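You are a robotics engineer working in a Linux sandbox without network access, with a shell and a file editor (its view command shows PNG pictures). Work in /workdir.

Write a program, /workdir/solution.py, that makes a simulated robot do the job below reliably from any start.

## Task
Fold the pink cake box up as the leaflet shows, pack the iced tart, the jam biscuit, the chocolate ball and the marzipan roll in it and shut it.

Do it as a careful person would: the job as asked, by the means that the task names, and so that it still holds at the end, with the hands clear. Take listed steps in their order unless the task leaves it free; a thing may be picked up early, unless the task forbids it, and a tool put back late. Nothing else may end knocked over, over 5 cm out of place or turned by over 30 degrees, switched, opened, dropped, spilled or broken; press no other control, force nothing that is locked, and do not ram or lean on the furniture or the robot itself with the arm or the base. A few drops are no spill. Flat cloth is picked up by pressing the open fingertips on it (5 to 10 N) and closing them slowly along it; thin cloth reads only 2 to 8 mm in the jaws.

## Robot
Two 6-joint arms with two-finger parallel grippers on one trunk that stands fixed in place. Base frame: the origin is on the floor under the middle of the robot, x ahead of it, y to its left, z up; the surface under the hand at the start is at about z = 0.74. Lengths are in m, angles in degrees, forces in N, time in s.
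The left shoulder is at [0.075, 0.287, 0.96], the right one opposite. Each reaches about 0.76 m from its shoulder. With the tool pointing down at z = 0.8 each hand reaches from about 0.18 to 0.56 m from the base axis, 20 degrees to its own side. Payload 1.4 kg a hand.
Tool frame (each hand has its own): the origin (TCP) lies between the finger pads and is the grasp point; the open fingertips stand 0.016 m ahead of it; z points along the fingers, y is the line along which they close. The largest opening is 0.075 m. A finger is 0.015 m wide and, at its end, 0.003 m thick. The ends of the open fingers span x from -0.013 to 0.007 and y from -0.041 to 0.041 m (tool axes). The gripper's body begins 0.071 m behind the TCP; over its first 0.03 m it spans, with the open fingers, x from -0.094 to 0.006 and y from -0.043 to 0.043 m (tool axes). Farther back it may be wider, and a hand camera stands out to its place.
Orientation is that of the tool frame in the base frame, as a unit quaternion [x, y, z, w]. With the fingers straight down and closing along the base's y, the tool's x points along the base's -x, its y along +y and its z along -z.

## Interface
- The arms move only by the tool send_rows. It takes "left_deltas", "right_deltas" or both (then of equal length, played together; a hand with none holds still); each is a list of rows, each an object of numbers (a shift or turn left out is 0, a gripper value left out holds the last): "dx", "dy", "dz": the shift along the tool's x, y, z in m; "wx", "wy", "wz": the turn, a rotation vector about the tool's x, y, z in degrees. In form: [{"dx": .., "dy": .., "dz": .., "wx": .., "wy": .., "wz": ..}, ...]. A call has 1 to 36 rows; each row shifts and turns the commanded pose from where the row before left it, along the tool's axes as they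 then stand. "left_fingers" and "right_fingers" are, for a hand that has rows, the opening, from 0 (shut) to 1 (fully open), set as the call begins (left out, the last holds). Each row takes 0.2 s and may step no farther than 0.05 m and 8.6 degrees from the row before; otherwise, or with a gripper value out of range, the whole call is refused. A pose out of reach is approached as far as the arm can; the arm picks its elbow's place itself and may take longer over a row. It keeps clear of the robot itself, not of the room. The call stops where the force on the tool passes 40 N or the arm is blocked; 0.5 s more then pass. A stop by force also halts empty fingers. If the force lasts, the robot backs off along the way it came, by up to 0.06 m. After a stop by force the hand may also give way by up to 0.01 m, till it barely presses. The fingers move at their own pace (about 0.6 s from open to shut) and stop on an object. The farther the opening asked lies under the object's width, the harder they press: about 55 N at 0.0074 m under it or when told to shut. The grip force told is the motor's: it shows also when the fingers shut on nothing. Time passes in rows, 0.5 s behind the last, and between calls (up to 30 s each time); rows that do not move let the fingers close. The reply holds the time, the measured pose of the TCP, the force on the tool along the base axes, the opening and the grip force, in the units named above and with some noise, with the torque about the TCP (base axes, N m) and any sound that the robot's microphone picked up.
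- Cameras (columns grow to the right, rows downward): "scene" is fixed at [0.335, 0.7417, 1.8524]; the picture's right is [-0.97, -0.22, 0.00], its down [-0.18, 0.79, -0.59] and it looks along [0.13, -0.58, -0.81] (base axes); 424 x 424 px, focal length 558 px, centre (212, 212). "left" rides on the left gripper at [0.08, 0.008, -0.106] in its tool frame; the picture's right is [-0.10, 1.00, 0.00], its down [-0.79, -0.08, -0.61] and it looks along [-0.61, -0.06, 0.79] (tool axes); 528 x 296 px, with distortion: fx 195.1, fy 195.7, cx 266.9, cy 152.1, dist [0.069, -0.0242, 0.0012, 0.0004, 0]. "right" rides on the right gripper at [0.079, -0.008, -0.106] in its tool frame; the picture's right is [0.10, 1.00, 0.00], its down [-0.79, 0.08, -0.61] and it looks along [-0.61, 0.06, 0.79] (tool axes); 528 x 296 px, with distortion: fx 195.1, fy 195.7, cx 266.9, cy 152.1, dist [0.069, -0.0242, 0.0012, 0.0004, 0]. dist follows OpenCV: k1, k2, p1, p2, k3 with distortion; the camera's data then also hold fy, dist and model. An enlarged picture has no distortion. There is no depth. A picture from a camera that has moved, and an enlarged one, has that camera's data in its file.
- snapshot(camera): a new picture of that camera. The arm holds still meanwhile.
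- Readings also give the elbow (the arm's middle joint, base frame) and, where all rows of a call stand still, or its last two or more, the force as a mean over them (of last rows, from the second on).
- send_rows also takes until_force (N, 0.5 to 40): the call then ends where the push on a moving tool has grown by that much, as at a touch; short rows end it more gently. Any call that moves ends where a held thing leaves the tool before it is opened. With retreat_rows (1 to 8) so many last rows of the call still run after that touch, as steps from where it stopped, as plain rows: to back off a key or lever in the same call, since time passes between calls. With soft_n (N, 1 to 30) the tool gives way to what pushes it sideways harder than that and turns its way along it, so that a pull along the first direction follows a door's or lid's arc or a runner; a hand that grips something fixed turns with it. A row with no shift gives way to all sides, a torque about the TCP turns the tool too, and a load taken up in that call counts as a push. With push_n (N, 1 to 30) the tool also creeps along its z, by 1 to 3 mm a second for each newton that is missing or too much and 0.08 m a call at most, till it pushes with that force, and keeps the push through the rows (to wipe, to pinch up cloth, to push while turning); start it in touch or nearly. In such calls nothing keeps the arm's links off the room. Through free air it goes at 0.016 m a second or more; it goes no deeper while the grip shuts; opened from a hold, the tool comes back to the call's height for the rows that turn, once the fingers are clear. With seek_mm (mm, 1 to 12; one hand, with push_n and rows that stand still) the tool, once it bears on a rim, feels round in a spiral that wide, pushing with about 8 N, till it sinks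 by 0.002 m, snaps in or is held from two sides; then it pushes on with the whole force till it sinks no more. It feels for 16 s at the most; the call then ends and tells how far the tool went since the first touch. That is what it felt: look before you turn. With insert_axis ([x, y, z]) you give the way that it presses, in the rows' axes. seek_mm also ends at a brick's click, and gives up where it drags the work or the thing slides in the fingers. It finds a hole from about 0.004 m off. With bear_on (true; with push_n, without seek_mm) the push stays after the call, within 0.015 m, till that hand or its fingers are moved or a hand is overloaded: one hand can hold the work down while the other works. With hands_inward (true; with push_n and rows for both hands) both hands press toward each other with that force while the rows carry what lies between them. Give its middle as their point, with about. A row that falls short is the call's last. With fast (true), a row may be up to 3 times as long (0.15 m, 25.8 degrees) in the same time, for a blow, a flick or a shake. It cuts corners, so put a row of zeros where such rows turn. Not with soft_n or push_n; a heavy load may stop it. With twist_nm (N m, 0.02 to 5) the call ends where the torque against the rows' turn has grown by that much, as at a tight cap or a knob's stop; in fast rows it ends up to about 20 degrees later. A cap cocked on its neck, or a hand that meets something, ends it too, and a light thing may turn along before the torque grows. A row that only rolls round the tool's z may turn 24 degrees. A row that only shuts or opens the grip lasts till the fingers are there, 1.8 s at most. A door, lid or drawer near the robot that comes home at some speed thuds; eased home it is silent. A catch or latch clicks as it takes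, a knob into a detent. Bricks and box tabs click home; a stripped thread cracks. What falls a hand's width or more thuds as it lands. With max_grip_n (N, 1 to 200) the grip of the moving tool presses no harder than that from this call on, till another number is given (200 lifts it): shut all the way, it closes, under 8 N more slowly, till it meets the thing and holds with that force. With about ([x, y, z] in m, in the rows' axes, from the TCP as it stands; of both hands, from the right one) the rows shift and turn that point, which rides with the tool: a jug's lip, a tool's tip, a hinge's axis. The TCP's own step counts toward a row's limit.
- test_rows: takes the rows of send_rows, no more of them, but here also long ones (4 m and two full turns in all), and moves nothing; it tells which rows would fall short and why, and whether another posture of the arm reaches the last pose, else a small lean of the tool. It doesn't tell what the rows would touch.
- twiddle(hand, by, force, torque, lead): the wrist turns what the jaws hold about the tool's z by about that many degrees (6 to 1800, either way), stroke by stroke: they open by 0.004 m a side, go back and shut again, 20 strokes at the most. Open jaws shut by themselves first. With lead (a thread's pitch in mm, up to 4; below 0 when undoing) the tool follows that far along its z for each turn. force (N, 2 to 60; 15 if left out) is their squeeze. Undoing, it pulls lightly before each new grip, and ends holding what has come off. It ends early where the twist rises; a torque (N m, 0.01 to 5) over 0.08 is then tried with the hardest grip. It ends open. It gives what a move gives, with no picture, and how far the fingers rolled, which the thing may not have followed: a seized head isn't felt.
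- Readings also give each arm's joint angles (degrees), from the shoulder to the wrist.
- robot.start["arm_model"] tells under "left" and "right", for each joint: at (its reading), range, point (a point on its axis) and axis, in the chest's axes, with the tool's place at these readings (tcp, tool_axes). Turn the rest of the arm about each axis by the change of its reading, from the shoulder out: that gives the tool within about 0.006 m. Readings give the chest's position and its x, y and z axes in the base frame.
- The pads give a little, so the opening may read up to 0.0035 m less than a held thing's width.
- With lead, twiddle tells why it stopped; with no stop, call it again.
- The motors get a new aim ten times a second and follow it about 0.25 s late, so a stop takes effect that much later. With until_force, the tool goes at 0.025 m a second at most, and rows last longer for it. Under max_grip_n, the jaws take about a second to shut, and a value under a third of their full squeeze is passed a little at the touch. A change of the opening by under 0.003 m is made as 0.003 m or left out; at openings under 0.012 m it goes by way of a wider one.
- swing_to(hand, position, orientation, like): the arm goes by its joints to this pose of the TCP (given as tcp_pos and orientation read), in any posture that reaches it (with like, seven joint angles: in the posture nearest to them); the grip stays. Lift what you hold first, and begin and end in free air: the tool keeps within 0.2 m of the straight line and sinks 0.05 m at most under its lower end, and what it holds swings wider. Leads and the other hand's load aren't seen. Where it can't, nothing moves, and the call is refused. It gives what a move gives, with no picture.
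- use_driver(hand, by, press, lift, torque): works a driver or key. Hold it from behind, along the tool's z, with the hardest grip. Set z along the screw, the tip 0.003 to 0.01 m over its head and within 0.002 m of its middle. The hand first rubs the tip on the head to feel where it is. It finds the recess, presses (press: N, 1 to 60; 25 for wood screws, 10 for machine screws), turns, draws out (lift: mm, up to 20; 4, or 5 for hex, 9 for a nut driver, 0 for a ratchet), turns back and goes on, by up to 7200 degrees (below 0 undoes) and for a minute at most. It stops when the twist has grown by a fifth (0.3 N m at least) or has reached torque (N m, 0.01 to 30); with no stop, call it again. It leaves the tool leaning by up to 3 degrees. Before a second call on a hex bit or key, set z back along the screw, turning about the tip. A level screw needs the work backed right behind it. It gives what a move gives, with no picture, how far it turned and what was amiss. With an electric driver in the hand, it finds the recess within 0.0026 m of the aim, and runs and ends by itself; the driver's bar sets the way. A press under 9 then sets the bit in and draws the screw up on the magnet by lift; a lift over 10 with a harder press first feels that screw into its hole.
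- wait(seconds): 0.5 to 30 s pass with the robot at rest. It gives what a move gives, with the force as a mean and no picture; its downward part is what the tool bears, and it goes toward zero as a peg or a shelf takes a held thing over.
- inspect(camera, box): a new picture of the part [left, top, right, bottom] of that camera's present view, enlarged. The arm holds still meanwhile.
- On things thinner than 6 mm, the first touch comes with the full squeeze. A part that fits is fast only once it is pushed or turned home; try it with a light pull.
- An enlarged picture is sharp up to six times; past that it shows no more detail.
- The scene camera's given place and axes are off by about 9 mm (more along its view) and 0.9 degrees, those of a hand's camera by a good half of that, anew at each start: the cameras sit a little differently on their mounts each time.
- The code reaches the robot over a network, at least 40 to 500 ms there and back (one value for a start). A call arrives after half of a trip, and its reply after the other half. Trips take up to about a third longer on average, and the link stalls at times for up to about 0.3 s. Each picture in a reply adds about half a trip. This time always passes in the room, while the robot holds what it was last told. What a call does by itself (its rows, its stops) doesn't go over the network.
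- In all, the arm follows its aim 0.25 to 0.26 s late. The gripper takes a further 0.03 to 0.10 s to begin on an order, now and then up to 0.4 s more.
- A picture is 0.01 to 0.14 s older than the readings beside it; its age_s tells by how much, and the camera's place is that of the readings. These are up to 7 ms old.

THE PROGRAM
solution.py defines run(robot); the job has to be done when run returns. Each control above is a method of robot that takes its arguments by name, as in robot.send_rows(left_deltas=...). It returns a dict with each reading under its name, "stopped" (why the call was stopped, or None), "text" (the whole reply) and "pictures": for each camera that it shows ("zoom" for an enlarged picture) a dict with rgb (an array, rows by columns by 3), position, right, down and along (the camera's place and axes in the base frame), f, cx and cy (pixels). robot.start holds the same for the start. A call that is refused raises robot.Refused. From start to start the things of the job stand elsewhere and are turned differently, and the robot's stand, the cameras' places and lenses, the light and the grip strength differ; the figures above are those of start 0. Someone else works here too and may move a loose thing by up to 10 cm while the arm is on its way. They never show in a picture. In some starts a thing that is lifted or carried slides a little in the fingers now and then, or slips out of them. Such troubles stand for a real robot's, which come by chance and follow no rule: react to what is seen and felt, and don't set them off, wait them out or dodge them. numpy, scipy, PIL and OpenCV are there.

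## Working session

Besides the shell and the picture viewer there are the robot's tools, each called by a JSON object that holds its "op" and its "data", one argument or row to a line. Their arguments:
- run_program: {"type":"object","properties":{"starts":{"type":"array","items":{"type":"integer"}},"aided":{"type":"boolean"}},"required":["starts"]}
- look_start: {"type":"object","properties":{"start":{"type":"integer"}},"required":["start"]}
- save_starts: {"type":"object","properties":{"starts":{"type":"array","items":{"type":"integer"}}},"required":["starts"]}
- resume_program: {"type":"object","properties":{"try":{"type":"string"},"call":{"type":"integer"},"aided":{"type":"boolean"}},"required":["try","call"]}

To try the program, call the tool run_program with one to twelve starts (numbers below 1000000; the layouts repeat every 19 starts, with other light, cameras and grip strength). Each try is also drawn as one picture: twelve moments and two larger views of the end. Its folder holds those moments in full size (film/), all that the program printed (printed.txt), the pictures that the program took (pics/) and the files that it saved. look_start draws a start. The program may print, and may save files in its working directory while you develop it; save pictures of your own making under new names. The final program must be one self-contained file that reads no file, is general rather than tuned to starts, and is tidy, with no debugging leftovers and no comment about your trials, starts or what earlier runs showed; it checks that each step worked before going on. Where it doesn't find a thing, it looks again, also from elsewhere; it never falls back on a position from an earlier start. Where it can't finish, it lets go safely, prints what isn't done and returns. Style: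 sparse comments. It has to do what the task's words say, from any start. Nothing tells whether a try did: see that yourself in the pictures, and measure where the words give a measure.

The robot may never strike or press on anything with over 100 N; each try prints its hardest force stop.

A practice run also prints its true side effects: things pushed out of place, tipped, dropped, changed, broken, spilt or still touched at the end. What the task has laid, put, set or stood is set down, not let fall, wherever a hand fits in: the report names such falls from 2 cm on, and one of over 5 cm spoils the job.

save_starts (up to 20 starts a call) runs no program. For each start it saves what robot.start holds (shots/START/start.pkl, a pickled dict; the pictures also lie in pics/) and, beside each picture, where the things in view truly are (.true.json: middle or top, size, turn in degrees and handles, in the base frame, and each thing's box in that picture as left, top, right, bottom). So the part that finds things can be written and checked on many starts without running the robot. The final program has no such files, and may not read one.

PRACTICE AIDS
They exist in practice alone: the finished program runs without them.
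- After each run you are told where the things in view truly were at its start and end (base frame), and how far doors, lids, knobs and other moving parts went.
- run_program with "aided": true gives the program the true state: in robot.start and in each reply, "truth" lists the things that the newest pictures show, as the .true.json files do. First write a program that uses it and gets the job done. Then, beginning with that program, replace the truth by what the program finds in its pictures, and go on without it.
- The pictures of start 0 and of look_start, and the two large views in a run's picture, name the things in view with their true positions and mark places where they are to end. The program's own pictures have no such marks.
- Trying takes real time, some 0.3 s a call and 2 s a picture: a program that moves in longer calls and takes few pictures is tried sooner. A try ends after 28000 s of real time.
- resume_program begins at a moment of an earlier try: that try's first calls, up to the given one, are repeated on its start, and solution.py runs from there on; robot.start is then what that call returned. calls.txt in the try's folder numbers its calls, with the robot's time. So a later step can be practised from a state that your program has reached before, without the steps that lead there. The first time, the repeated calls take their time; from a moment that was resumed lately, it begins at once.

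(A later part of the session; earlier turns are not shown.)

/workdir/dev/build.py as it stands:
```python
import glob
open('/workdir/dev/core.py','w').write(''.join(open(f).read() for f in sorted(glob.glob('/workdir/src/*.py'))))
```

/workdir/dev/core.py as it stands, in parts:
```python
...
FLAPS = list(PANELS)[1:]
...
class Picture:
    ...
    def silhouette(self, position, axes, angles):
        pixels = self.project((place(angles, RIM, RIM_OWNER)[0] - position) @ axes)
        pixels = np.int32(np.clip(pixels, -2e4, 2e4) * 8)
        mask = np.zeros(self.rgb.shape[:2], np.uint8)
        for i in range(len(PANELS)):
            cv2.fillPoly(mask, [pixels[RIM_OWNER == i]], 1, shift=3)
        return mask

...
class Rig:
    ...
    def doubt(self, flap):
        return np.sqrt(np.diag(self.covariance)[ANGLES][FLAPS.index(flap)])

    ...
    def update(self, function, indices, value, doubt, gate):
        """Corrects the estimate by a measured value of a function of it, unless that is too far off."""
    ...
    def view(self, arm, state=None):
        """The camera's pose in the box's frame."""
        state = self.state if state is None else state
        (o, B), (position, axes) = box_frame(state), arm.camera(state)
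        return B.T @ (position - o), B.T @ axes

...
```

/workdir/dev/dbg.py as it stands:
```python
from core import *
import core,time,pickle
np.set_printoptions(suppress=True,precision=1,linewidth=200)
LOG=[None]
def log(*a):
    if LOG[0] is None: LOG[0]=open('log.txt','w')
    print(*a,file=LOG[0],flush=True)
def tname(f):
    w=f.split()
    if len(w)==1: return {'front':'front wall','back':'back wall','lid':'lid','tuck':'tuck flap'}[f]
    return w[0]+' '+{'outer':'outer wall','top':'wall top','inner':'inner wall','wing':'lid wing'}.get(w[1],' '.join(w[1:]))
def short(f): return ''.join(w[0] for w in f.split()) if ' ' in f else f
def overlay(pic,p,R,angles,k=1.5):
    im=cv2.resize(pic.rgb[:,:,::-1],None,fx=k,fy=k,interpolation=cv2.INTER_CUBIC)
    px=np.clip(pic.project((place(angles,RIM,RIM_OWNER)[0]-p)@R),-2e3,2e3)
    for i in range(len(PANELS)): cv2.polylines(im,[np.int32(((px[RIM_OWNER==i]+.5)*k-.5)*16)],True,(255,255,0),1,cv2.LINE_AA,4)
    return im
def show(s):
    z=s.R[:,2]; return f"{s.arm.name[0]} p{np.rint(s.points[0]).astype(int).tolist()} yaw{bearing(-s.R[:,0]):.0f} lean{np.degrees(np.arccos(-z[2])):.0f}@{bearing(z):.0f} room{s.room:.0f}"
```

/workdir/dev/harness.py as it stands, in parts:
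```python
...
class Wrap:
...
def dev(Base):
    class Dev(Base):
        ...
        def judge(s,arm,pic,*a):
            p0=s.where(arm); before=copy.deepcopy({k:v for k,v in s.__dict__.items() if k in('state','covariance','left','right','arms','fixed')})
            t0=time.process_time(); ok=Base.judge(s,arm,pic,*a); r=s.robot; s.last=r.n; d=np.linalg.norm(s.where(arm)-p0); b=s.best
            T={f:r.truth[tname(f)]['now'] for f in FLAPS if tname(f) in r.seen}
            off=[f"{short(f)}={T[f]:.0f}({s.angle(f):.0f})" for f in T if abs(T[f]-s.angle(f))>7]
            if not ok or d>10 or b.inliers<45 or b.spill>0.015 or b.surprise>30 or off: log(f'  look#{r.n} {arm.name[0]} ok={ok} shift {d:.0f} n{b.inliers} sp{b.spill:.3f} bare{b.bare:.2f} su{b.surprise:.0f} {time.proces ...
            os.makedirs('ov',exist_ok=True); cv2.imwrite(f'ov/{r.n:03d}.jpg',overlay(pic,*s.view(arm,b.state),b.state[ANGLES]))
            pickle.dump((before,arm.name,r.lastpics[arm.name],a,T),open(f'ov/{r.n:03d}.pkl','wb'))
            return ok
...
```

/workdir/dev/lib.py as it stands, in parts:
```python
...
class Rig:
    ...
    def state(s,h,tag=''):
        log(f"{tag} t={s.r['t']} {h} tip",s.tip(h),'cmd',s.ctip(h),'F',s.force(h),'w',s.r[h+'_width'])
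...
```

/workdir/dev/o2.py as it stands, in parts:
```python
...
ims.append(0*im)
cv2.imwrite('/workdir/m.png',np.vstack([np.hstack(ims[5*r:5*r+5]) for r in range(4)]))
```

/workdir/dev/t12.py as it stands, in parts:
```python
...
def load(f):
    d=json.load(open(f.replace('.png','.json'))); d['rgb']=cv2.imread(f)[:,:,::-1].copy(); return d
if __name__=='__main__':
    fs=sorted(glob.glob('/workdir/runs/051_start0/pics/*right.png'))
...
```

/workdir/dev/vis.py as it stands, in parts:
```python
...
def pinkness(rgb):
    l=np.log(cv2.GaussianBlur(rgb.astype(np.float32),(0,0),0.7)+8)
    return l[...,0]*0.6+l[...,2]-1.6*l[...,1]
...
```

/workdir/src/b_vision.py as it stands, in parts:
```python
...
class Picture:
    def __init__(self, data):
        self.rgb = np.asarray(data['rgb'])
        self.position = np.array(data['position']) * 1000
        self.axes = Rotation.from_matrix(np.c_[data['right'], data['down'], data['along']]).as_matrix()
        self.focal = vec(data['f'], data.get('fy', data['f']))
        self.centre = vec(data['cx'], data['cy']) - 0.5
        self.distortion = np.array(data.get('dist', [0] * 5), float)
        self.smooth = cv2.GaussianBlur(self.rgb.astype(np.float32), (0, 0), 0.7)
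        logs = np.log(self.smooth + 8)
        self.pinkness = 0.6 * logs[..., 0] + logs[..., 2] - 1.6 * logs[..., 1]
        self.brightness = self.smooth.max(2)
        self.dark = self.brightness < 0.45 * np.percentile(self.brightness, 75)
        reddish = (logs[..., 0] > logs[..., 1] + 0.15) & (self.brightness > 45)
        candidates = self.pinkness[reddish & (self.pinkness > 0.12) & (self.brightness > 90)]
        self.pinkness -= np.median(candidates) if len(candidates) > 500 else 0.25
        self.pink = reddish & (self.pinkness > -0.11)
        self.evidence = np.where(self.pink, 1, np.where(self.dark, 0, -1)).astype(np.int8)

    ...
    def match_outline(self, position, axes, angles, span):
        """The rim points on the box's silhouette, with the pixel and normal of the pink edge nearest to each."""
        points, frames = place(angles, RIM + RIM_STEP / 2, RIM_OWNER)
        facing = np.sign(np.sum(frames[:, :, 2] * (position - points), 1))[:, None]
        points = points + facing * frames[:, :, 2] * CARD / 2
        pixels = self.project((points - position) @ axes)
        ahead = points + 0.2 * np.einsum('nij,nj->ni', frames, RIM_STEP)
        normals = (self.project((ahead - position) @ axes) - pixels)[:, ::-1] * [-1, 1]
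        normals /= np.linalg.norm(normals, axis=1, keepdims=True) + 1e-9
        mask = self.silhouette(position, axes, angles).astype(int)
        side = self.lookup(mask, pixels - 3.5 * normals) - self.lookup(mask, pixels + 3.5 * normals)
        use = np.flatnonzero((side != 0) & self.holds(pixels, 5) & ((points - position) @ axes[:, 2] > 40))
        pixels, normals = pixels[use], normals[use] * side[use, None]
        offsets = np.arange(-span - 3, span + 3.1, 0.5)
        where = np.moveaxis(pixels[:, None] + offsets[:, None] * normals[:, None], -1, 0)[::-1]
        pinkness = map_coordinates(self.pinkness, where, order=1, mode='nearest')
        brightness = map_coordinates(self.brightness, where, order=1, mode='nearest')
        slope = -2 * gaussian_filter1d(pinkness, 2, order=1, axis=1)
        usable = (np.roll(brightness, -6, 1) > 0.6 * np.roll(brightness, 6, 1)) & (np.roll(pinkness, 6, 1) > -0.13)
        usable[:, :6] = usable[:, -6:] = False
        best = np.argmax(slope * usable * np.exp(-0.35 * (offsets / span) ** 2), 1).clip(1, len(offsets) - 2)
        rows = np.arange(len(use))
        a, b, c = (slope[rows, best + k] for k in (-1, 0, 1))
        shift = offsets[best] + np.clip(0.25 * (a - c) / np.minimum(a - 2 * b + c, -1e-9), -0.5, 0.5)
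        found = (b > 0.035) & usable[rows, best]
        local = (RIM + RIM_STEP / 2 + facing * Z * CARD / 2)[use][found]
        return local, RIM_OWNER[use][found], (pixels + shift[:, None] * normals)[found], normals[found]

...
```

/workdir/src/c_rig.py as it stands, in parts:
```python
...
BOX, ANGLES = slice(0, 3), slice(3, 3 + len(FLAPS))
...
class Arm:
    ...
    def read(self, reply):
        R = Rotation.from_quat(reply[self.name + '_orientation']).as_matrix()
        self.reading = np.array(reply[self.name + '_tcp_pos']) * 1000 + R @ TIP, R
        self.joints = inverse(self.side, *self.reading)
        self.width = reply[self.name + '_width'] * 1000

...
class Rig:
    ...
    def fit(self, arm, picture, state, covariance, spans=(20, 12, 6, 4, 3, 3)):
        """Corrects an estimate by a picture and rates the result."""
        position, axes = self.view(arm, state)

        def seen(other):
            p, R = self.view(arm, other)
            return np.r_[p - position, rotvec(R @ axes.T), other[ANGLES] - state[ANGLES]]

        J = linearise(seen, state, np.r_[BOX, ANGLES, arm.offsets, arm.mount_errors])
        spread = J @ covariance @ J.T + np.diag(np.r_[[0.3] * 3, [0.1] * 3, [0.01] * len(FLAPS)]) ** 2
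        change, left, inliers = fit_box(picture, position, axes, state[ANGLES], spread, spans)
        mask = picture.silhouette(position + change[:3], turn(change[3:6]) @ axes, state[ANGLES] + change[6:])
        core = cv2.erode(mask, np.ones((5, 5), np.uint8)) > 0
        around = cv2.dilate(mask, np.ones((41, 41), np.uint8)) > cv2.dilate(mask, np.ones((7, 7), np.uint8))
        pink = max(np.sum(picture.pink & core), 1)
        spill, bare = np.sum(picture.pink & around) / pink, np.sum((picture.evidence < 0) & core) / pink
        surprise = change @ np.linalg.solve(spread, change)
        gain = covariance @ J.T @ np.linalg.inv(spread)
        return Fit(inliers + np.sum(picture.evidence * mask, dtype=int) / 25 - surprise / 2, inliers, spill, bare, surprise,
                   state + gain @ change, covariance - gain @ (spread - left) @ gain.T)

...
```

```bash
cd /workdir; for d in $(ls runs | tail -2); do echo == $d; sed -n '/ck fold_front/,$p' runs/$d/log.txt | grep -v "touch\|held" | cut -c1-190; done
```

```text
== 064_start0
== ck fold_front call 86 t 134.6
95 151s tilted l [182.8  57.3  -2.5] f [  0.3   2.  -16.9] w54 | lw=19(0) | [412 178  75]  [403 175  75]
99 155s rest l [181.2  62.3 113.5] f [ 0.  0. -0.] w75 | lw=19(15) | [413 178  75]  [403 173  74]
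108 170s tilted l [183.   58.4  -3.8] f [  0.4   1.7 -16.3] w49 | lw=55(21) | [414 176  74]  [403 173  74]
112 174s rest l [181.6  64.8 113.4] f [0. 0. 0.] w75 | lw=27(32) | [414 176  74]  [403 170  73]
  look#114 r ok=True shift 12 n337 sp0.000 bare0.01 su5 0.0s
123 192s under l [157.6 111.    4.1] f [ 0.  -0.6 -0.4] w44 | front=86(87) lw=32(30) | [414 176  74]  [410 181  75]
125 193s gripped 21 1.00 l [154.9  93.7  23.6] f [ 0.3 -0.7 -0.8] w1 | front=86(87) lw=65(65) | [414 176  74]  [410 181  75]
127 201s over l [14.3 94.8 81.8] f [-2.  -1.1 -5.7] w1 | front=86(87) back=140(0) lid=-75(0) lbe=-5(-0) lw=65(65) rbe=-5(-0) | [413 175  75]  [410 181  75]
134 221s back done l [ 64.8 107.7 137.3] f [ 0.  0. -0.] w75 | front=86(87) back=75(74) lid=-38(-37) lw=36(36) | [413 175  75]  [410 178  76]
== ck fold_back call 136 t 227.8
  look#145 l ok=True shift 12 n201 sp0.015 bare0.00 su7 0.4s front=86(95)
  look#148 r ok=True shift 14 n175 sp0.006 bare0.02 su22 0.0s front=86(95) lid=-38(-31)
  look#154 l ok=True shift 5 n127 sp0.000 bare0.00 su9 0.0s front=86(94)
157 267s behind l [-74.6 126.9  19.8] f [-0.8  0.7  1.1] w0 | front=86(94) back=70(64) | [375 227   1]  [370 236   2]
159 271s swept l [-36.2  54.4  19.1] f [-0.2 -0.   0.5] w0 | front=79(94) back=70(64) lfe=150(0) | [375 227   1]  [370 236   2]
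165 287s rest l [ 44.6 109.7 127.5] f [ 0.  0. -0.] w75 | front=79(82) back=70(66) lfe=88(86) lw=36(38) rbe=-1(-2) | [375 227   1]  [371 235   2]
  look#167 l ok=True shift 4 n319 sp0.017 bare0.01 su3 0.4s
170 293s behind l [ 84.1 128.   15.4] f [ 0.4  0.1 -0.4] w0 | front=79(80) back=70(69) lw=36(35) rbe=-1(-2) | [375 227   1]  [371 239   2]
172 297s swept l [46.9 54.9 37.1] f [ 0.6 -0.3 -0.6] w0 | front=79(80) back=62(69) lbe=142(-1) lw=36(35) rbe=-1(-2) | [375 227   1]  [371 239   2]
  look#178 l ok=True shift 4 n218 sp0.021 bare0.00 su7 0.5s
178 309s rest l [  9.  110.  130.1] f [0. 0. 0.] w74 | front=79(80) back=62(62) lbe=84(86) lw=36(37) rbe=-1(-2) | [376 227   1]  [372 236   3]
  look#182 l ok=True shift 2 n241 sp0.016 bare0.01 su5 0.4s
191 332s behind r [ -75.5 -126.4   16.4] f [-0.2 -0.3  0.6] w0 | front=79(81) back=62(62) lfe=88(92) lbe=84(86) | [376 227   1]  [368 235   2]
193 337s swept r [-37.9 -55.   28.2] f [-0.6  0.1 -0.3] w0 | front=81(81) back=62(62) lfe=88(92) lbe=84(86) rfe=146(0) | [376 227   1]  [368 235   2]
199 349s rest r [  47.3 -109.7  130.8] f [0. 0. 0.] w75 | front=80(81) back=62(61) lbe=84(87) rfe=86(86) | [376 227   1]  [370 234   2]
204 355s behind r [  87.6 -126.1   16.1] f [ 0.3  0.4 -0.5] w0 | front=80(81) back=62(62) lbe=84(87) | [376 227   1]  [370 234   2]
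206 360s swept r [ 49.6 -55.2  41.6] f [ 0.4  0.4 -0.9] w0 | front=80(81) back=61(62) lbe=82(87) rfe=86(87) rbe=146(-1) | [376 227   1]  [370 234   2]
212 372s rest r [  11.2 -111.8  131.1] f [-0. -0.  0.] w75 | front=80(81) back=60(59) lfe=88(92) lbe=82(87) rfe=86(87) rbe=86(86) | [376 227   1]  [369 235   3]
== ck fold_ears call 212 t 371.5
220 392s lifted r [   0.9 -142.    55.9] f [ 0.2  0.9 -0.1] w75 | front=80(81) back=61(59) lfe=88(92) lbe=82(88) ro=7(0) rt=67(0) ri=16(0) rfe=86(87) rbe=86(86) | [376 228   1]  [368 235   3
  look#223 r ok=True shift 2 n190 sp0.015 bare0.01 su3 0.5s
223 397s rest r [   1.9 -218.    68.2] f [ 0.  0. -0.] w75 | front=80(82) back=61(63) lfe=88(92) lbe=82(89) rt=35(30) ri=5(4) | [376 228   1]  [371 236   1]
225 400s before r [  -0.3 -182.9    8.7] f [ 0.2 -0.3 -0.1] w56 | front=80(82) back=61(63) lfe=88(92) lbe=82(89) rt=35(30) ri=5(4) rfe=86(86) | [376 228   1]  [371 236   1]
227 404s under r [   1.8 -145.5   40.3] f [ 0.5  1.2 -0.1] w56 | front=80(82) back=61(63) lfe=88(92) lbe=82(89) ro=21(2) rt=48(30) ri=7(4) rfe=86(86) rbe=86(86) | [376 228   1]  [371 236   1
229 407s up r [  0.2 -75.9  74.7] f [ 0.2  0.9 -0.7] w56 | front=80(82) back=61(63) lfe=88(92) lbe=82(89) ro=75(2) rt=56(30) ri=10(4) rfe=86(86) rbe=86(86) | [376 228   1]  [371 236   1]
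  look#232 r ok=True shift 1 n123 sp0.035 bare0.02 su2 0.5s
232 416s rest r [  -1.  -202.6   78.7] f [-0. -0.  0.] w56 | front=80(82) back=61(63) lbe=82(89) ro=41(40) rt=35(33) ri=5(8) | [376 228   1]  [371 236   1]
239 427s ear gripped l [41.2 88.1 33.3] f [-0.1 -0.2  1.4] w1 | back=61(62) lbe=90(83) lw=36(38) ro=41(41) rt=35(34) ri=5(9) | [376 225   1]  [370 236   2]
241 431s ear down l [22.9 88.2 21. ] f [ 0.5 -0.  -7.1] w1 | lbe=88(83) lw=36(38) ro=41(41) rt=35(34) ri=5(9) | [377 224   3] tilt1 [370 236   2]
245 437s behind r [  -1.5 -180.8   60.6] f [ 0.3  0.5 -0.9] w48 | lbe=88(83) lw=36(38) ro=41(41) rt=35(33) ri=5(7) | [377 224   3] tilt1 [369 232   5]
247 441s 115 r [ -2.8 -96.6  72. ] f [ 0.5  1.  -0.7] w48 | lbe=88(83) ro=75(41) rt=45(33) ri=7(7) rfe=86(86) rbe=88(86) | [376 224   3] tilt1 [369 232   5]
249 443s 180 r [  1.  -73.7  51.7] f [ 0.5  0.5 -2.4] w48 | lbe=88(83) ro=86(41) rt=71(33) ri=13(7) rfe=89(86) rbe=89(86) | [377 224   3]  [369 232   5]
251 446s fork 200 r [ -0.7 -75.5  40. ] f [-0.2 -0.4 -2.9] w44 | lbe=88(83) ro=86(41) rt=70(33) ri=36(7) rfe=89(86) rbe=89(86) | [377 224   3]  [369 232   5]
253 447s fork 220 r [ -0.7 -79.7  28.5] f [-0.1 -0.4 -2.6] w37 | lbe=88(83) ro=88(41) rt=68(33) ri=64(7) rfe=89(86) rbe=89(86) | [377 224   3]  [369 232   5]
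255 449s fork 240 r [ -0.6 -81.9  23.2] f [-0.2 -0.6 -2.6] w24 | lbe=87(83) ro=88(41) rt=67(33) ri=82(7) rfe=89(86) rbe=89(86) | [378 223   4]  [369 232   5]
258 453s squeezed r [ -6.9 -85.4  18.9] f [ 0.3  0.8 -3.1] w6 | lbe=89(83) ro=90(41) rt=71(33) ri=109(7) rfe=90(86) rbe=90(86) | [375 226   2]  [369 232   5]
261 458s slid r [ -8.7 -86.1   7.5] f [ -0.5  -0.  -12.2] w6 | lbe=89(83) ro=90(41) rt=81(33) ri=100(7) rfe=90(86) rbe=90(86) | [375 226   2]  [369 232   5]
265 463s squeezed r [ -8.6 -86.3  23.1] f [-0.7 -0.3 -0.8] w6 | lbe=88(83) ro=90(41) rt=78(33) ri=102(7) rfe=90(86) rbe=90(86) | [376 226   3]  [369 232   5]
  # 267 ['heard: click, click']
268 469s slid r [-10.2 -87.3   1.6] f [ -0.8  -0.4 -10.5] w6 | lbe=88(83) ro=90(41) rt=89(33) ri=91(7) rfe=90(86) rbe=90(86) | [376 226   3]  [369 232   5]
== ck fold_right_side call 270 t 472.8
278 490s lifted l [ -7.8 142.1  50.3] f [ 0.8 -0.9  0.6] w75 | lo=5(0) lt=65(0) li=15(0) lbe=84(83) | [375 221   3]  [365 234   4]
281 495s rest l [ -3.  212.4  67.5] f [-0.  0. -0.] w75 | front=87(83) lt=34(34) li=4(6) | [375 221   3]  [366 234   4]
283 497s before l [ -0.3 180.4  10.7] f [-0.6  0.5  0.5] w56 | lt=34(34) li=4(6) lbe=84(83) | [375 221   3]  [366 234   4]
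285 501s under l [ -0.5 146.5  37.3] f [-0.3  0.   1.1] w56 | lo=15(0) lt=46(34) li=6(6) lbe=84(83) | [375 221   3]  [366 234   4]
287 504s up l [ 0.7 79.5 71.7] f [-0.5 -1.1 -0.7] w56 | lo=71(0) lt=56(34) li=9(6) lbe=88(83) | [375 221   3]  [366 234   4]
290 514s rest l [  0.  203.9  81.7] f [-0.  0.  0.] w56 | front=87(83) back=89(86) lo=39(38) lt=34(33) li=4(10) | [375 221   4]  [366 234   4]
292 515s behind l [ -6.1 180.5  58.5] f [0.  0.2 0.7] w48 | front=87(83) back=89(86) lo=39(38) lt=34(33) li=4(10) | [375 221   4]  [366 234   4]
294 519s 115 l [-4.6 99.  70.5] f [ 0.1 -0.8 -0. ] w48 | lo=72(38) lt=45(33) li=6(10) lbe=88(83) | [375 221   4]  [366 234   4]
296 521s 180 l [-3.4 77.3 43.5] f [ 0.2 -0.1 -0.7] w48 | lo=77(38) lt=90(33) li=13(10) lbe=89(83) | [375 221   4]  [366 234   4]
298 523s fork 200 l [-3.5 78.3 39.4] f [ 1.2 -0.4 -6.8] w44 | lo=77(38) lt=61(33) li=55(10) lbe=89(83) | [375 221   4]  [366 234   4]
300 525s fork 220 l [-3.9 77.1 30. ] f [ 1.1  1.  -6.4] w37 | lo=84(38) lt=44(33) li=87(10) lbe=89(83) | [375 221   4]  [366 234   4]
302 527s fork 240 l [-8.3 85.4 15. ] f [-0.2  0.7  0.9] w24 | lo=89(38) lt=79(33) li=87(10) lbe=90(83) | [375 221   4]  [366 234   4]
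305 530s squeezed l [-9.5 85.8 15.1] f [ 0.1 -0.1 -0.2] w6 | lo=90(38) lt=73(33) li=107(10) lbe=90(83) | [375 221   4]  [366 234   4]
  # 307 ['heard: click, click']
308 534s slid l [-12.3  86.1   1.3] f [-0.3  0.1 -8.7] w6 | lo=90(38) lt=89(33) li=92(10) lbe=90(83) | [375 221   4]  [366 234   4]
  look#315 l ok=True shift 5 n122 sp0.023 bare0.01 su10 0.5s
== ck fold_left_side call 320 t 552.9
  look#329 l ok=True shift 3 n360 sp0.022 bare0.01 su2 0.5s
329 565s set l [-37.4  86.9 112. ] f [ 0.  0. -0.] w75 | lid=-43(-45) lw=42(47) | [336 134  37]  [333 142  38]
== ck set_box call 330 t 568.9
331 569s iced tart room 67 yaw 0 lean 28 | lid=-43(-45) tuck=0(2) lw=42(47) | [336 134  37]  [333 142  38]
338 579s grip r [ -55.8 -332.    10.1] f [-0.8  0.4  1.4] w44 | tuck=0(2) lw=42(47) | [336 134  37]  [333 142  38]
341 581s lifted r [ -56.5 -331.2   48.4] f [-0. -0.  0.] w44 | tuck=0(2) lw=42(47) | [336 134  37]  [333 142  38]
343 585s above r [ 26.3 -37.   72.8] f [ 0.  0. -0.] w44 | lid=-43(-44) | [336 134  37]  [333 143  38]
345 589s down r [ 34.9 -34.1  11.7] f [-0.3 -0.2 -0.8] w44 | lid=-43(-44) | [336 134  37]  [333 143  38]
349 594s put r [ 32.9 -35.1  94.7] f [-0.  0.  0.] w75 | lid=-43(-44) | [336 134  37]  [333 143  38]
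350 594s jam biscuit room 47 yaw 10 lean 24 | lid=-43(-44) | [336 134  37]  [333 143  38]
357 606s grip r [ -40.6 -421.6    9.5] f [ 0.2 -0.6 -0.1] w38 | lid=-43(-44) lw=42(48) | [336 134  37]  [333 143  38]
360 608s lifted r [ -38.7 -422.7   48.7] f [-0.  0.  0.] w38 | lid=-43(-44) lw=42(48) | [336 134  37]  [333 143  38]
362 614s above r [-19.9  26.2  71.3] f [ 0. -0. -0.] w38 | lid=-43(-43) | [336 134  37]  [333 142  38]
364 617s down r [-9.5 31.1 11.9] f [ 0.4  0.3 -1.8] w38 |  | [336 134  37]  [333 142  38]
368 622s put r [-11.6  30.5  96.1] f [ 0. -0. -0.] w74 | lid=-43(-42) lw=42(48) | [336 134  37]  [333 142  38]
369 622s chocolate ball room 50 yaw -50 lean 32 | lid=-43(-42) lw=42(48) | [336 134  37]  [333 142  38]
376 634s grip r [-182.  -354.    10.2] f [-0.4  0.9  1.7] w35 | lid=-43(-42) lw=42(48) | [336 134  37]  [333 142  38]
379 636s lifted r [-177.5 -355.1   50.9] f [-0.  0.  0.] w35 | lid=-43(-42) lw=42(48) | [336 134  37]  [333 142  38]
  look#381 r ok=True shift 1 n104 sp0.018 bare0.15 su0 0.5s
381 641s above r [30.2 41.6 72.2] f [ 0. -0. -0.] w35 | lid=-43(-43) lw=42(47) | [336 134  37]  [333 142  38]
383 645s down r [35.9 42.  11.2] f [-0.  -0.2 -0.9] w35 | lid=-43(-43) lw=42(47) | [336 134  37]  [333 142  38]
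  look#387 r ok=True shift 1 n128 sp0.019 bare0.12 su2 0.4s
387 650s put r [32.6 41.6 94.7] f [-0.  0.  0.] w75 | lid=-43(-43) lw=42(47) | [336 134  37]  [333 142  38]
388 650s marzipan roll room 48 yaw 55 lean 22 | lid=-43(-43) lw=42(47) | [336 134  37]  [333 142  38]
395 663s grip r [-158.4 -441.1    9.1] f [-0.3 -0.3  0.6] w21 | lid=-43(-43) lw=42(47) | [336 134  37]  [333 142  38]
398 665s lifted r [-156.7 -443.3   47.1] f [-0.  0.  0.] w21 | lid=-43(-43) lw=42(47) | [336 134  37]  [333 142  38]
400 671s above r [-25.2 -29.   74.3] f [-0.  0. -0.] w21 | lid=-43(-42) | [336 134  37]  [333 142  38]
402 674s down r [-25.7 -27.3  11.2] f [ 0.1  0.2 -1.4] w21 |  | [336 134  37]  [333 142  38]
406 679s put r [-24.5 -28.1  96.7] f [-0. -0.  0.] w75 | lid=-43(-42) | [336 134  37]  [333 142  38]
   iced  [ 30.5 -34.3  13. ] t0 jam b [-14.9  30.   13. ] t0 choco [28.9 43.3 16. ] t0 marzi [-26.3 -26.5  13. ] t0
== ck pack call 407 t 684.0
409 690s hover l [100.9 156.4 107.6] f [-0. -0.  0.] w75 | lid=-43(-43) lw=42(47) | [336 134  37]  [333 142  38]
412 694s clamped l [103.4  71.2  94.8] f [-0.  -0.6 -0.2] w1 | lid=-44(-43) | [338 134  36]  [333 142  38]
  look#415 r ok=True shift 20 n211 sp0.000 bare0.07 su6 0.0s
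417 704s hover r [  21.3 -151.2  158.3] f [ 0.  0. -0.] w75 | lid=-7(-5) | [355 134  13] tilt1 [352 140  13]
421 710s gripped r [ 70.1 -47.4 190.1] f [0.2 0.1 0.5] w1 | lid=-7(-5) | [353 135  12] tilt1 [352 140  13]
423 714s swung r [ 73.8 -50.8 160.5] f [-0.4  0.8 -0.3] w1 | lid=-20(-5) tuck=105(1) | [359 131  13]  [352 140  13]
430 728s rest r [  19.3 -109.4  202.4] f [ 0.7  0.6 -0.5] w75 | lid=-6(-5) tuck=61(60) | [360 131  12]  [352 140  13]
432 731s hover r [  60.7 -148.9  147.6] f [ 0.  0. -0.] w75 | lid=-6(-6) tuck=61(62) | [360 131  12]  [355 135  13]
436 736s goal 24 lag -1 dr 5 push [0.  0.  0.5] r [  61.7 -115.   120.4] f [-1.1 -0.   0.7] w0 | lid=-6(-6) tuck=61(62) lw=2(-0) rw=14(-0) | [361 135  10]  [355 135  13]
438 737s goal 48 lag 4 dr 4 push [0.  0.4 1. ] r [  48.1 -109.2  122. ] f [-0.2  1.4 -0.2] w0 | lid=-6(-6) tuck=61(62) lw=3(-0) rw=33(-0) | [361 135  10]  [355 135  13]
440 739s goal 68 lag -3 dr 4 push [0.  0.7 1.6] r [ 37.9 -97.3 123.6] f [0.1 1.6 0.1] w0 | lid=-5(-6) tuck=61(62) lw=2(-0) rw=55(-0) | [361 135  10]  [355 135  13]
442 740s goal 92 lag 2 dr -2 push [0. 1. 2.] r [ 37.9 -86.2 128.5] f [ 1.5  2.5 -0.8] w0 | lid=-5(-6) tuck=61(62) rw=72(-0) | [361 135  10]  [355 135  13]
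444 741s goal 105 lag 3 dr -4 push [0.  0.8 2.1] r [ 38.5 -81.  129.3] f [ 2.4  3.3 -1.8] w0 | lid=-6(-6) tuck=61(62) rw=82(-0) | [360 134  11]  [355 135  13]
446 742s goal 117 lag -1 dr -4 push [0.  0.5 2.2] r [ 39.9 -73.6 130.1] f [ 2.4  2.8 -1.7] w0 | lid=-6(-6) tuck=61(62) rw=99(-0) | [360 134  11]  [355 135  13]
448 743s goal 133 lag -3 dr -5 push [0.  0.2 2.2] r [ 44.4 -66.8 129.4] f [ 2.   2.5 -1.2] w0 | lid=-6(-6) tuck=61(62) rw=120(-0) | [360 134  11]  [355 135  13]
450 745s goal 148 lag -4 dr -3 push [ 0.  -0.2  2.1] r [ 48.1 -60.2 127.6] f [ 2.4  1.9 -1.6] w0 | lid=-6(-6) tuck=61(62) rw=139(-0) | [359 133  12]  [355 135  13]
  look#458 r ok=True shift 2 n194 sp0.003 bare0.01 su1 0.0s rw=82(91)
458 757s rest r [   2.9 -138.6  151.1] f [ 0.  0. -0.] w74 | lid=-7(-7) tuck=61(61) rw=82(91) | [363 129  10]  [357 135  11]
== ck crease_lid call 458 t 757.4
  look#461 r ok=True shift 6 n67 sp0.000 bare0.02 su2 0.0s rw=82(91)
461 763s hover r [  7.7 -22.1 223.5] f [-0. -0.  0.] w74 | lid=14(13) tuck=61(61) rw=82(91) | [365 126  10]  [356 129   9]
463 765s above r [ 21.5 -23.5 184. ] f [-0.3 -0.8  0.8] w40 | lid=14(13) tuck=61(61) rw=82(91) | [365 126  10]  [356 129   9]
465 767s down -10 r [ 25.7 -26.8 166.7] f [-0.3 -0.6 -0.4] w40 | lid=14(13) tuck=80(61) rw=82(91) | [365 126  10]  [356 129   9]
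467 768s down 5 r [ 24.7 -27.2 148.6] f [ 0.5 -0.4 -1.1] w40 | lid=14(13) tuck=109(61) rw=82(91) | [365 126  10]  [356 129   9]
469 770s down 20 r [ 26.7 -27.3 133.7] f [ 0.5 -0.3 -0.9] w40 | lid=14(13) tuck=128(61) rw=82(91) | [365 126  10]  [356 129   9]
471 773s squeezed r [ 35.3 -27.2 134.2] f [-1.4 -1.5  0.4] w5 | lid=14(13) tuck=172(61) lw=2(-0) rw=82(91) | [363 127   8]  [356 129   9]
473 774s clamped r [ 37.2 -26.4 135.2] f [-0.4 -0.2  1.5] w5 | lid=14(13) tuck=172(175) rw=82(91) | [363 126   9]  [356 129   9]
== ck hand_over_lid call 476 t 779.4
  look#478 l ok=True shift 10 n145 sp0.000 bare0.26 su3 0.0s lw=13(-0) rw=82(91)
478 781s hover l [ 67.  147.5 157.9] f [0. 0. 0.] w75 | tuck=172(175) lw=13(-0) rw=82(91) | [365 128   8]  [363 137  10]
482 786s goal 24 lag -3 dr -0 push [0.  0.  0.5] l [ 46.9 111.8 122.2] f [-0.  -0.5  0.1] w0 | tuck=172(175) lw=27(-0) rw=82(91) | [365 128   8]  [363 137  10]
484 787s goal 48 lag -2 dr 0 push [0.  0.  0.9] l [ 36.7 106.5 124. ] f [ 0.5 -2.2 -0.7] w0 | tuck=172(175) lw=46(-0) rw=82(91) | [365 128   8]  [363 137  10]
486 788s goal 72 lag -2 dr -1 push [0.  0.  1.4] l [ 29.7  96.2 125. ] f [ 0.6 -3.  -0.9] w0 | tuck=172(175) lw=68(-0) rw=82(91) | [365 128   8]  [363 137  10]
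488 790s goal 96 lag -5 dr -1 push [0.  0.1 1.7] l [ 26.4  82.7 125.2] f [ 0.7 -2.4 -0.4] w0 | tuck=172(175) lw=92(-0) rw=82(91) | [365 128   8]  [363 137  10]
490 791s goal 106 lag -3 dr -1 push [0.  0.2 1.4] l [ 26.8  78.5 124.2] f [ 1.4 -3.4 -1.1] w0 | tuck=172(175) lw=100(-0) rw=82(91) | [365 128   8]  [363 137  10]
492 795s guided l [-20.1  76.5  69. ] f [-0.1 -0.5  0.9] w0 | lid=56(54) tuck=172(175) lw=118(-0) | [370 134  10]  [363 137  10]
495 799s lowered r [-22.8 -27.7  89.8] f [ 0.4  0.5 -1.1] w5 | lid=61(60) tuck=172(175) | [370 133  10]  [363 137  10]
497 804s hover l [-13.3  39.8 153.2] f [ 0.  0. -0.] w74 | back=92(92) lid=61(62) tuck=172(175) rw=88(92) | [370 133  10]  [369 140  10]
500 807s on lid l [-11.9  41.6  90. ] f [ 0.6 -0.7 -2.8] w0 | lid=62(62) tuck=172(175) rw=88(92) | [370 133  10]  [369 140  10]
503 811s right off r [-64.3 -71.  104. ] f [ 1.6  0.9 -2. ] w26 | lid=51(62) tuck=132(175) rw=88(92) | [346  97   9]  [369 140  10]
505 813s 85 l [-14.9  42.   60.4] f [-0.2 -0.6 -3. ] w0 | back=92(92) lid=52(62) tuck=134(175) rw=88(92) | [329 101  28]  [369 140  10]
507 815s 90 l [-8.6 43.2 54.2] f [-1.4 -1.  -5.8] w0 | back=92(92) lid=52(62) tuck=134(175) rw=88(92) | [328 101  28]  [369 140  10]
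511 828s up l [ -2.1  39.7 104.5] f [ 0.5 -0.4 -1.9] w0 | lid=52(62) tuck=133(175) rw=88(92) | [328 101  28]  [369 140  10]
  look#514 l ok=False shift 0 n388 sp0.066 bare0.01 su4 0.5s lid=52(91) tuck=133(95)
Traceback (most recent call last):
  File "/workdir/dev/harness.py", line 95, in drive
    try: getattr(g,step)()
         ~~~~~~~~~~~~~~~^^
  File "/workdir/dev/core.py", line 1433, in close_lid
    self.peer(self.left, vec(-60, 60, 170), hand(0))
    ~~~~~~~~~^^^^^^^^^^^^^^^^^^^^^^^^^^^^^^^^^^^^^^^
  File "/workdir/dev/core.py", line 733, in peer
    raise Failure('the box is lost from sight')
core.Failure: the box is lost from sight

== 064_start13
== ck fold_front call 115 t 197.0
  look#119 l ok=True shift 1 n84 sp0.021 bare0.00 su4 0.5s
124 215s tilted l [182.3  61.8  -0.9] f [  0.    1.5 -17.3] w55 | front=86(90) lw=44(0) | [411 177  76]  [396 177  76]
128 219s rest l [181.5  61.7 112.7] f [ 0.  0. -0.] w75 | lw=19(15) | [411 177  76]  [392 177  75]
  look#132 l ok=True shift 1 n92 sp0.019 bare0.00 su2 0.5s
137 234s tilted l [182.8  68.2  -0.3] f [  0.1   1.1 -17.1] w47 | front=86(90) lw=55(22) | [410 177  75]  [392 177  75]
  look#141 l ok=True shift 1 n102 sp0.008 bare0.00 su1 0.1s lw=24(32)
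141 238s rest l [183.   65.4 117.9] f [ 0.  0. -0.] w74 | lw=24(32) | [411 176  75]  [391 177  75]
  look#143 r ok=True shift 19 n310 sp0.009 bare0.00 su10 0.0s
154 259s under l [159.3 110.3   4.4] f [-0.2 -1.1 -0.9] w44 | front=86(91) lw=30(28) | [411 176  75]  [399 186  77]
156 261s gripped 20 1.00 l [154.7  93.4  22.1] f [1.4 1.2 1.2] w1 | front=86(91) back=4(0) lid=-4(0) lw=62(62) | [410 177  75]  [399 186  77]
158 269s over l [13.3 97.  80.9] f [-2.5 -0.1 -3.9] w1 | front=86(91) back=138(0) lid=-72(0) lw=62(62) | [405 172  79]  [399 186  77]
  look#165 l ok=True shift 13 n124 sp0.026 bare0.00 su4 0.5s
165 289s back done l [ 70.   99.8 142.2] f [ 0.  0. -0.] w75 | front=86(91) back=73(74) lid=-35(-36) lw=36(36) | [406 172  79]  [397 181  80]
== ck fold_back call 167 t 296.8
  look#169 l ok=True shift 7 n198 sp0.020 bare0.01 su5 0.5s front=86(93)
  look#179 r ok=True shift 4 n179 sp0.028 bare0.01 su5 0.6s
188 337s behind l [-73.8 127.6  18.9] f [-0.5  0.8  1.3] w0 | front=86(93) back=69(66) | [384 216   1]  [373 226   2]
190 341s swept l [-35.   55.   20.8] f [-0.2 -0.6 -0.6] w0 | front=79(93) back=69(66) lfe=149(-0) | [384 216   1]  [373 226   2]
196 357s rest l [ 47.2 108.4 130.5] f [ 0. -0. -0.] w75 | front=79(82) back=69(66) lw=36(37) rbe=-1(-2) | [384 216   1]  [374 227   2]
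  look#198 l ok=True shift 0 n256 sp0.019 bare0.00 su3 0.5s
201 364s behind l [ 82.1 126.7  15. ] f [-0.3  0.5  0.6] w0 | back=69(67) lw=36(36) rbe=-1(-3) | [384 216   1]  [374 227   2]
203 368s swept l [47.3 53.2 36.3] f [-0.   0.2  1. ] w0 | front=79(81) back=62(67) lbe=147(-0) lw=36(36) rbe=-1(-3) | [384 216   1]  [374 227   2]
  look#209 l ok=True shift 0 n222 sp0.020 bare0.00 su2 0.5s
209 380s rest l [  8.2 109.1 129.7] f [ 0. -0. -0.] w75 | front=79(80) back=62(61) lbe=87(86) rbe=-1(-3) | [384 216   1]  [374 227   2]
  look#219 r ok=True shift 5 n198 sp0.016 bare0.01 su8 0.4s
222 405s behind r [ -75.4 -129.    18.5] f [ 0.9  1.1 -1.7] w0 | front=79(82) back=62(60) lbe=87(86) | [384 216   1]  [372 226   2]
224 410s swept r [-37.5 -55.9  28.7] f [-0.7 -0.4 -0.2] w0 | front=80(82) back=62(60) lbe=87(86) rfe=144(-0) rbe=-1(-2) | [384 216   1]  [372 226   2]
  look#230 r ok=True shift 3 n168 sp0.027 bare0.00 su3 0.5s
230 423s rest r [  49.4 -113.   131.9] f [ 0.  0. -0.] w75 | front=80(82) back=62(60) rfe=85(86) rbe=-1(-2) | [384 216   1]  [373 226   2]
  look#232 r ok=True shift 3 n195 sp0.019 bare0.00 su4 0.4s
235 430s behind r [  87.4 -124.9   17.3] f [ 0.7  0.9 -1. ] w0 | front=80(82) back=62(60) | [384 216   1]  [374 226   2]
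237 435s swept r [ 52.1 -53.3  46.5] f [ 0.4  0.8 -1.8] w0 | front=80(82) back=62(60) rfe=85(86) rbe=147(-2) | [384 216   1]  [374 226   2]
  look#243 r ok=True shift 3 n163 sp0.036 bare0.00 su4 0.6s
243 447s rest r [  10.5 -111.4  132.8] f [-0. -0.  0.] w75 | front=80(81) back=63(60) lw=35(37) rfe=85(87) rbe=87(86) | [384 216   1]  [372 226   3]
== ck fold_ears call 243 t 446.9
  look#245 r ok=True shift 2 n211 sp0.022 bare0.04 su6 0.5s
251 469s lifted r [   0.6 -141.4   56.8] f [ 0.3  1.7 -0.7] w75 | front=80(83) back=63(59) ro=9(0) rt=63(0) ri=16(-0) rfe=85(87) rbe=87(86) | [384 218   1]  [371 225   3]
  look#254 r ok=True shift 3 n159 sp0.035 bare0.02 su5 0.5s
254 474s rest r [   0.7 -218.2   71.8] f [-0.  0. -0.] w75 | front=80(81) back=63(67) rt=33(29) ri=4(4) | [384 218   1]  [377 228   1]
256 477s before r [  -0.7 -184.3    5. ] f [ 0.3 -0.3  0.2] w56 | front=80(81) back=63(67) rt=33(29) ri=4(4) rfe=85(86) | [384 218   1]  [377 228   1]
258 481s under r [   2.7 -147.4   39.2] f [ 0.6  1.6 -0.3] w56 | front=80(81) back=63(67) ro=20(1) rt=43(29) ri=7(4) rfe=85(86) rbe=87(86) | [384 218   1]  [377 228   1]
260 485s up r [  2.2 -75.7  75.6] f [ 0.2  1.  -1.2] w56 | front=80(81) back=63(67) ro=76(1) rt=55(29) ri=10(4) rfe=86(86) rbe=87(86) | [384 218   1]  [377 228   1]
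  look#263 r ok=True shift 1 n101 sp0.050 bare0.02 su2 0.6s
263 494s rest r [   0.8 -203.9   80.7] f [-0. -0.  0.] w56 | front=80(81) back=63(67) lfe=88(92) ro=41(41) rt=34(31) ri=5(7) | [384 218   1]  [377 228   1]
270 506s ear gripped l [36.2 87.8 33.7] f [-0.1  0.   0.8] w1 | back=63(64) lfe=88(92) lw=35(37) ro=41(41) rt=33(32) ri=5(8) | [385 216   1]  [375 228   2]
272 510s ear down l [22.  88.1 21.7] f [ 1.  -0.2 -8.4] w1 | front=80(81) lfe=88(92) lw=35(37) rt=33(32) ri=5(8) | [385 216   1]  [375 228   2]
  look#274 r ok=False shift 0 n200 sp0.064 bare0.04 su6 0.5s
etattr(g,step)()
         ~~~~~~~~~~~~~~~^^
  File "/workdir/dev/core.py", line 975, in fold_right_side
    self.hover(right, vec(-5, -150, 105), hand(0, X, 15))
    ~~~~~~~~~~^^^^^^^^^^^^^^^^^^^^^^^^^^^^^^^^^^^^^^^^^^^
  File "/workdir/dev/core.py", line 738, in hover
    self.peer(arm, point, R, *guesses, at=at)
    ~~~~~~~~~^^^^^^^^^^^^^^^^^^^^^^^^^^^^^^^^
  File "/workdir/dev/core.py", line 733, in peer
    raise Failure('the box is lost from sight')
core.Failure: the box is lost from sight
```

```bash
cd /workdir/dev; cat > rp.py <<'E'
from harness import *
import sys
def replay(path,Base=Job):
    b,name,pic,a,T=pickle.load(open(path,'rb'))
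    g=Base.__new__(Base); g.__dict__.update(b); g.stopped=None; arm=g.left if name=='left' else g.right
    pic=Picture(pic); ok=g.judge(arm,pic,*a); return g,arm,pic,T,ok
if __name__=='__main__':
    ims=[]
    for p in sys.argv[1:]:
        g,arm,pic,T,ok=replay(p); b=g.best; print(p,ok,b[:5])
        im=overlay(pic,*g.view(arm,b.state),b.state[ANGLES]); m=pic.rgb[:,:,::-1].copy()//2; m[pic.pink]=(255,0,255)
        sil=pic.silhouette(*g.view(arm,b.state),b.state[ANGLES])>0; m[pic.pink&~sil]=(0,255,255)
        ims.append(np.hstack([cv2.resize(im,(660,370)),cv2.resize(m,(660,370))]))
    cv2.imwrite('/workdir/m.png',np.vstack(ims))
E
python3 rp.py ../runs/064_start13/ov/274.pkl ../runs/064_start13/ov/263.pkl ../runs/064_start0/ov/514.pkl
```

```text
../runs/064_start13/ov/274.pkl False (np.float64(1829.1209958713491), 200, np.float64(0.06446021985327287), np.float64(0.03699043187160189), np.float64(5.998008257301333))
../runs/064_start13/ov/263.pkl True (np.float64(889.7462770229666), 101, np.float64(0.04990805067429505), np.float64(0.019105026563138536), np.float64(1.8674459540666333))
../runs/064_start0/ov/514.pkl False (np.float64(708.2332038263305), 388, np.float64(0.06626154025943672), np.float64(0.005609442561645437), np.float64(4.4935923473390025))
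```

View /workdir/m.png

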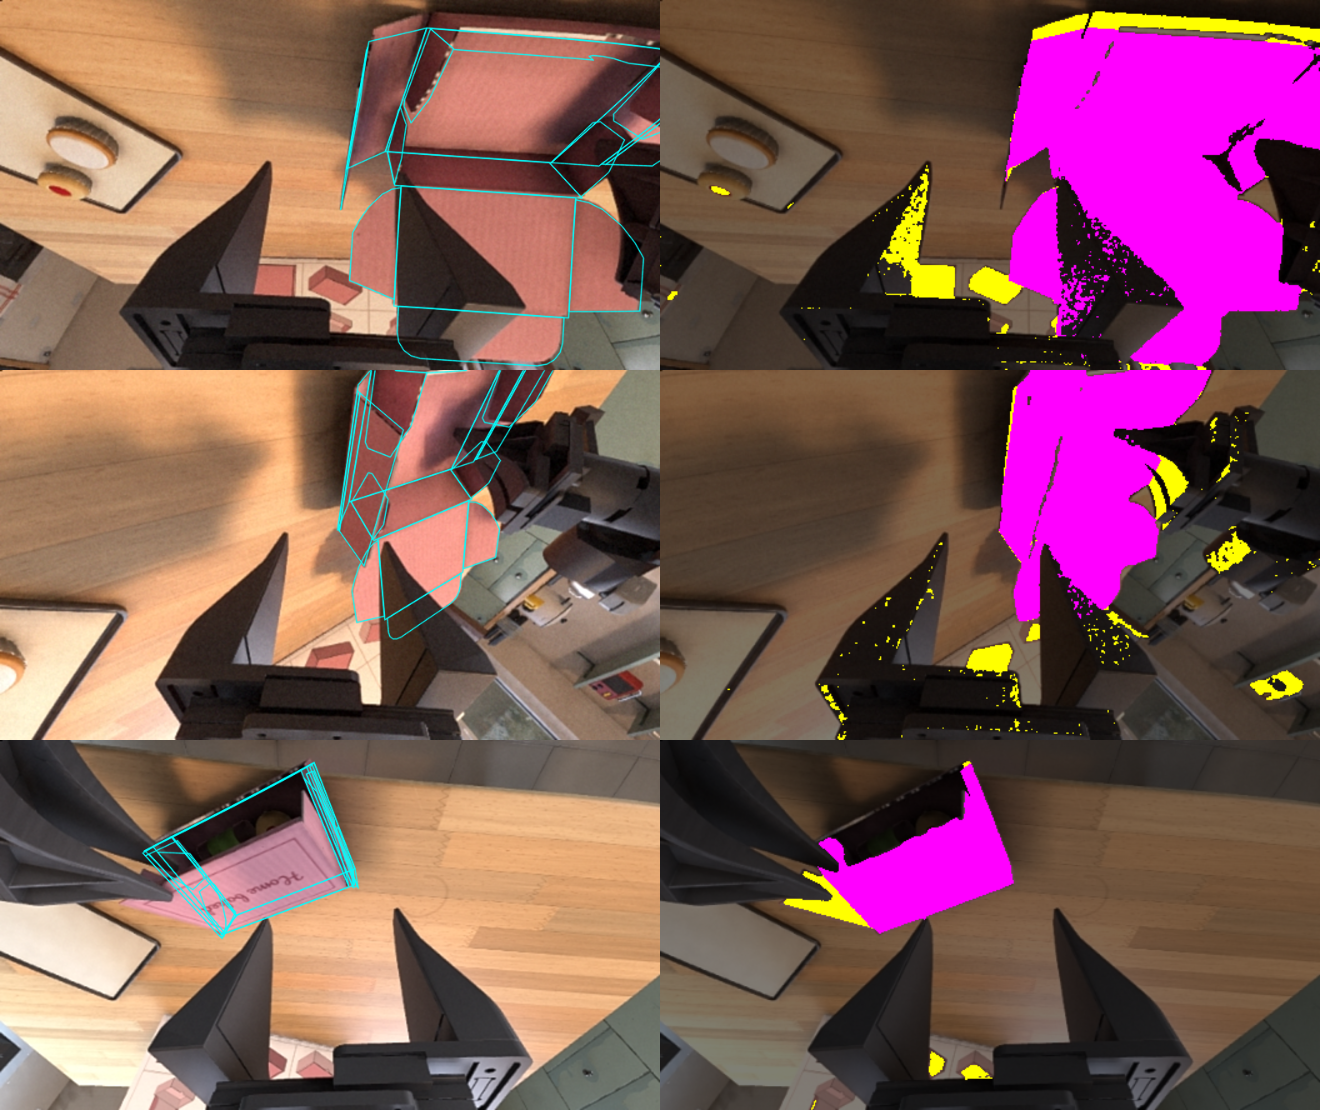

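```bash
cd /workdir; cat > dev/ev.py <<'E'
from rp import *
import glob
rows=[]
for p in sorted(f for d in sys.argv[1:] for f in glob.glob(f'/workdir/runs/{d}/ov/*.pkl')):
    g,arm,pic,T,ok=replay(p); b=g.best; a=dict(zip(FLAPS,b.state[ANGLES]))
    e=[abs(a[f]-T[f]) for f in T if abs(T[f])>3 and f not in g.fixed]
    rows.append((b.inliers,b.spill,np.mean(e) if e else 0,b.surprise))
    if not ok or b.spill>0.025 or b.inliers<50: print(p[14:],ok,b.inliers,f'{b.spill:.3f} {rows[-1][2]:.1f}')
rows=np.array(rows); print(len(rows),'mean',np.round(rows.mean(0),4).tolist(),'spill>0.015',(rows[:,1]>0.015).sum())
E
cd dev; python3 ev.py 064_start0 064_start13 | tail -1; cd ..; python3 - <<'E'
s=open('src/b_vision.py').read()
s=s.replace("""        usable = (np.roll(brightness, -6, 1) > 0.6 * np.roll(brightness, 6, 1)) & (np.roll(pinkness, 6, 1) > -0.13)
""","""        lit, wooden = np.roll(brightness, -6, 1) > 0.6 * np.roll(brightness, 6, 1), np.roll(pinkness, -6, 1) < -0.33
        usable = (lit | wooden) & (np.roll(pinkness, 6, 1) > -0.13)
""")
s=s.replace("""        self.pink = reddish & (self.pinkness > -0.11)
""","""        self.pink = cv2.morphologyEx(np.uint8(reddish & (self.pinkness > -0.11)), cv2.MORPH_OPEN, np.ones((3, 3))) > 0
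""")
open('src/b_vision.py','w').write(s)
s=open('src/c_rig.py').read()
s=s.replace("""        pink = max(np.sum(picture.pink & core), 1)
        spill, bare = np.sum(picture.pink & around) / pink, np.sum((picture.evidence < 0) & core) / pink
""","""        patches = cv2.connectedComponents(np.uint8(picture.pink))[1]
        joined = np.isin(patches, np.unique(patches[picture.pink & core]))
        pink = max(np.sum(picture.pink & core), 1)
        spill, bare = np.sum(joined & around) / pink, np.sum((picture.evidence < 0) & core) / pink
""")
open('src/c_rig.py','w').write(s)
E
python3 dev/build.py; cd dev; python3 ev.py 064_start0 064_start13
```

```text
112 mean [164.2946, 0.0104, 2.0806, 4.3326] spill>0.015 30
064_start0/ov/514.pkl False 391 0.066 16.8
064_start13/ov/243.pkl True 163 0.029 1.4
064_start13/ov/254.pkl True 160 0.026 2.5
064_start13/ov/263.pkl True 124 0.031 2.2
064_start13/ov/274.pkl False 203 0.064 5.6
112 mean [166.0446, 0.0066, 2.028, 4.5804] spill>0.015 13
```

```bash
cd /workdir/dev; python3 rp.py ../runs/064_start13/ov/274.pkl ../runs/064_start13/ov/254.pkl >/dev/null; cat > d12.py <<'E'
from rp import *
g,arm,pic,T,ok=replay('../runs/064_start13/ov/274.pkl')
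print(pic.pinkness[2:34:2,420].round(2).tolist()); print(pic.brightness[2:34:2,420].round().tolist())
print({short(f):(round(T[f]),round(a)) for f,a in zip(FLAPS,g.best.state[ANGLES]) if f in T}); print(np.sqrt(np.diag(g.covariance))[:3], g.state[:3],g.best.state[:3], [round(g.doubt(f),1) for f in ('front','back','lid')])
E
python3 d12.py
```

```text
[-0.1899999976158142, -0.1899999976158142, -0.25, -0.25999999046325684, -0.25, -0.18000000715255737, 0.009999999776482582, 0.07999999821186066, 0.09000000357627869, 0.05999999865889549, 0.03999999910593033, -0.20999999344348907, -0.23000000417232513, -0.15000000596046448, -0.029999999329447746, -0.009999999776482582]
[43.0, 41.0, 37.0, 35.0, 35.0, 35.0, 66.0, 94.0, 107.0, 117.0, 119.0, 196.0, 237.0, 199.0, 190.0, 193.0]
{'back': (87, 96), 'lo': (0, 0), 'lt': (0, 0), 'li': (0, 0), 'lfe': (88, 92), 'lbe': (90, 86), 'lw': (35, 39), 'ro': (41, 35), 'rt': (33, 43), 'ri': (5, 6)}
[5.3 5.3 3. ] [374.7 227.8   1.7] [383.9 227.5   2.5] [np.float64(1.8), np.float64(2.2), np.float64(1.5)]
```

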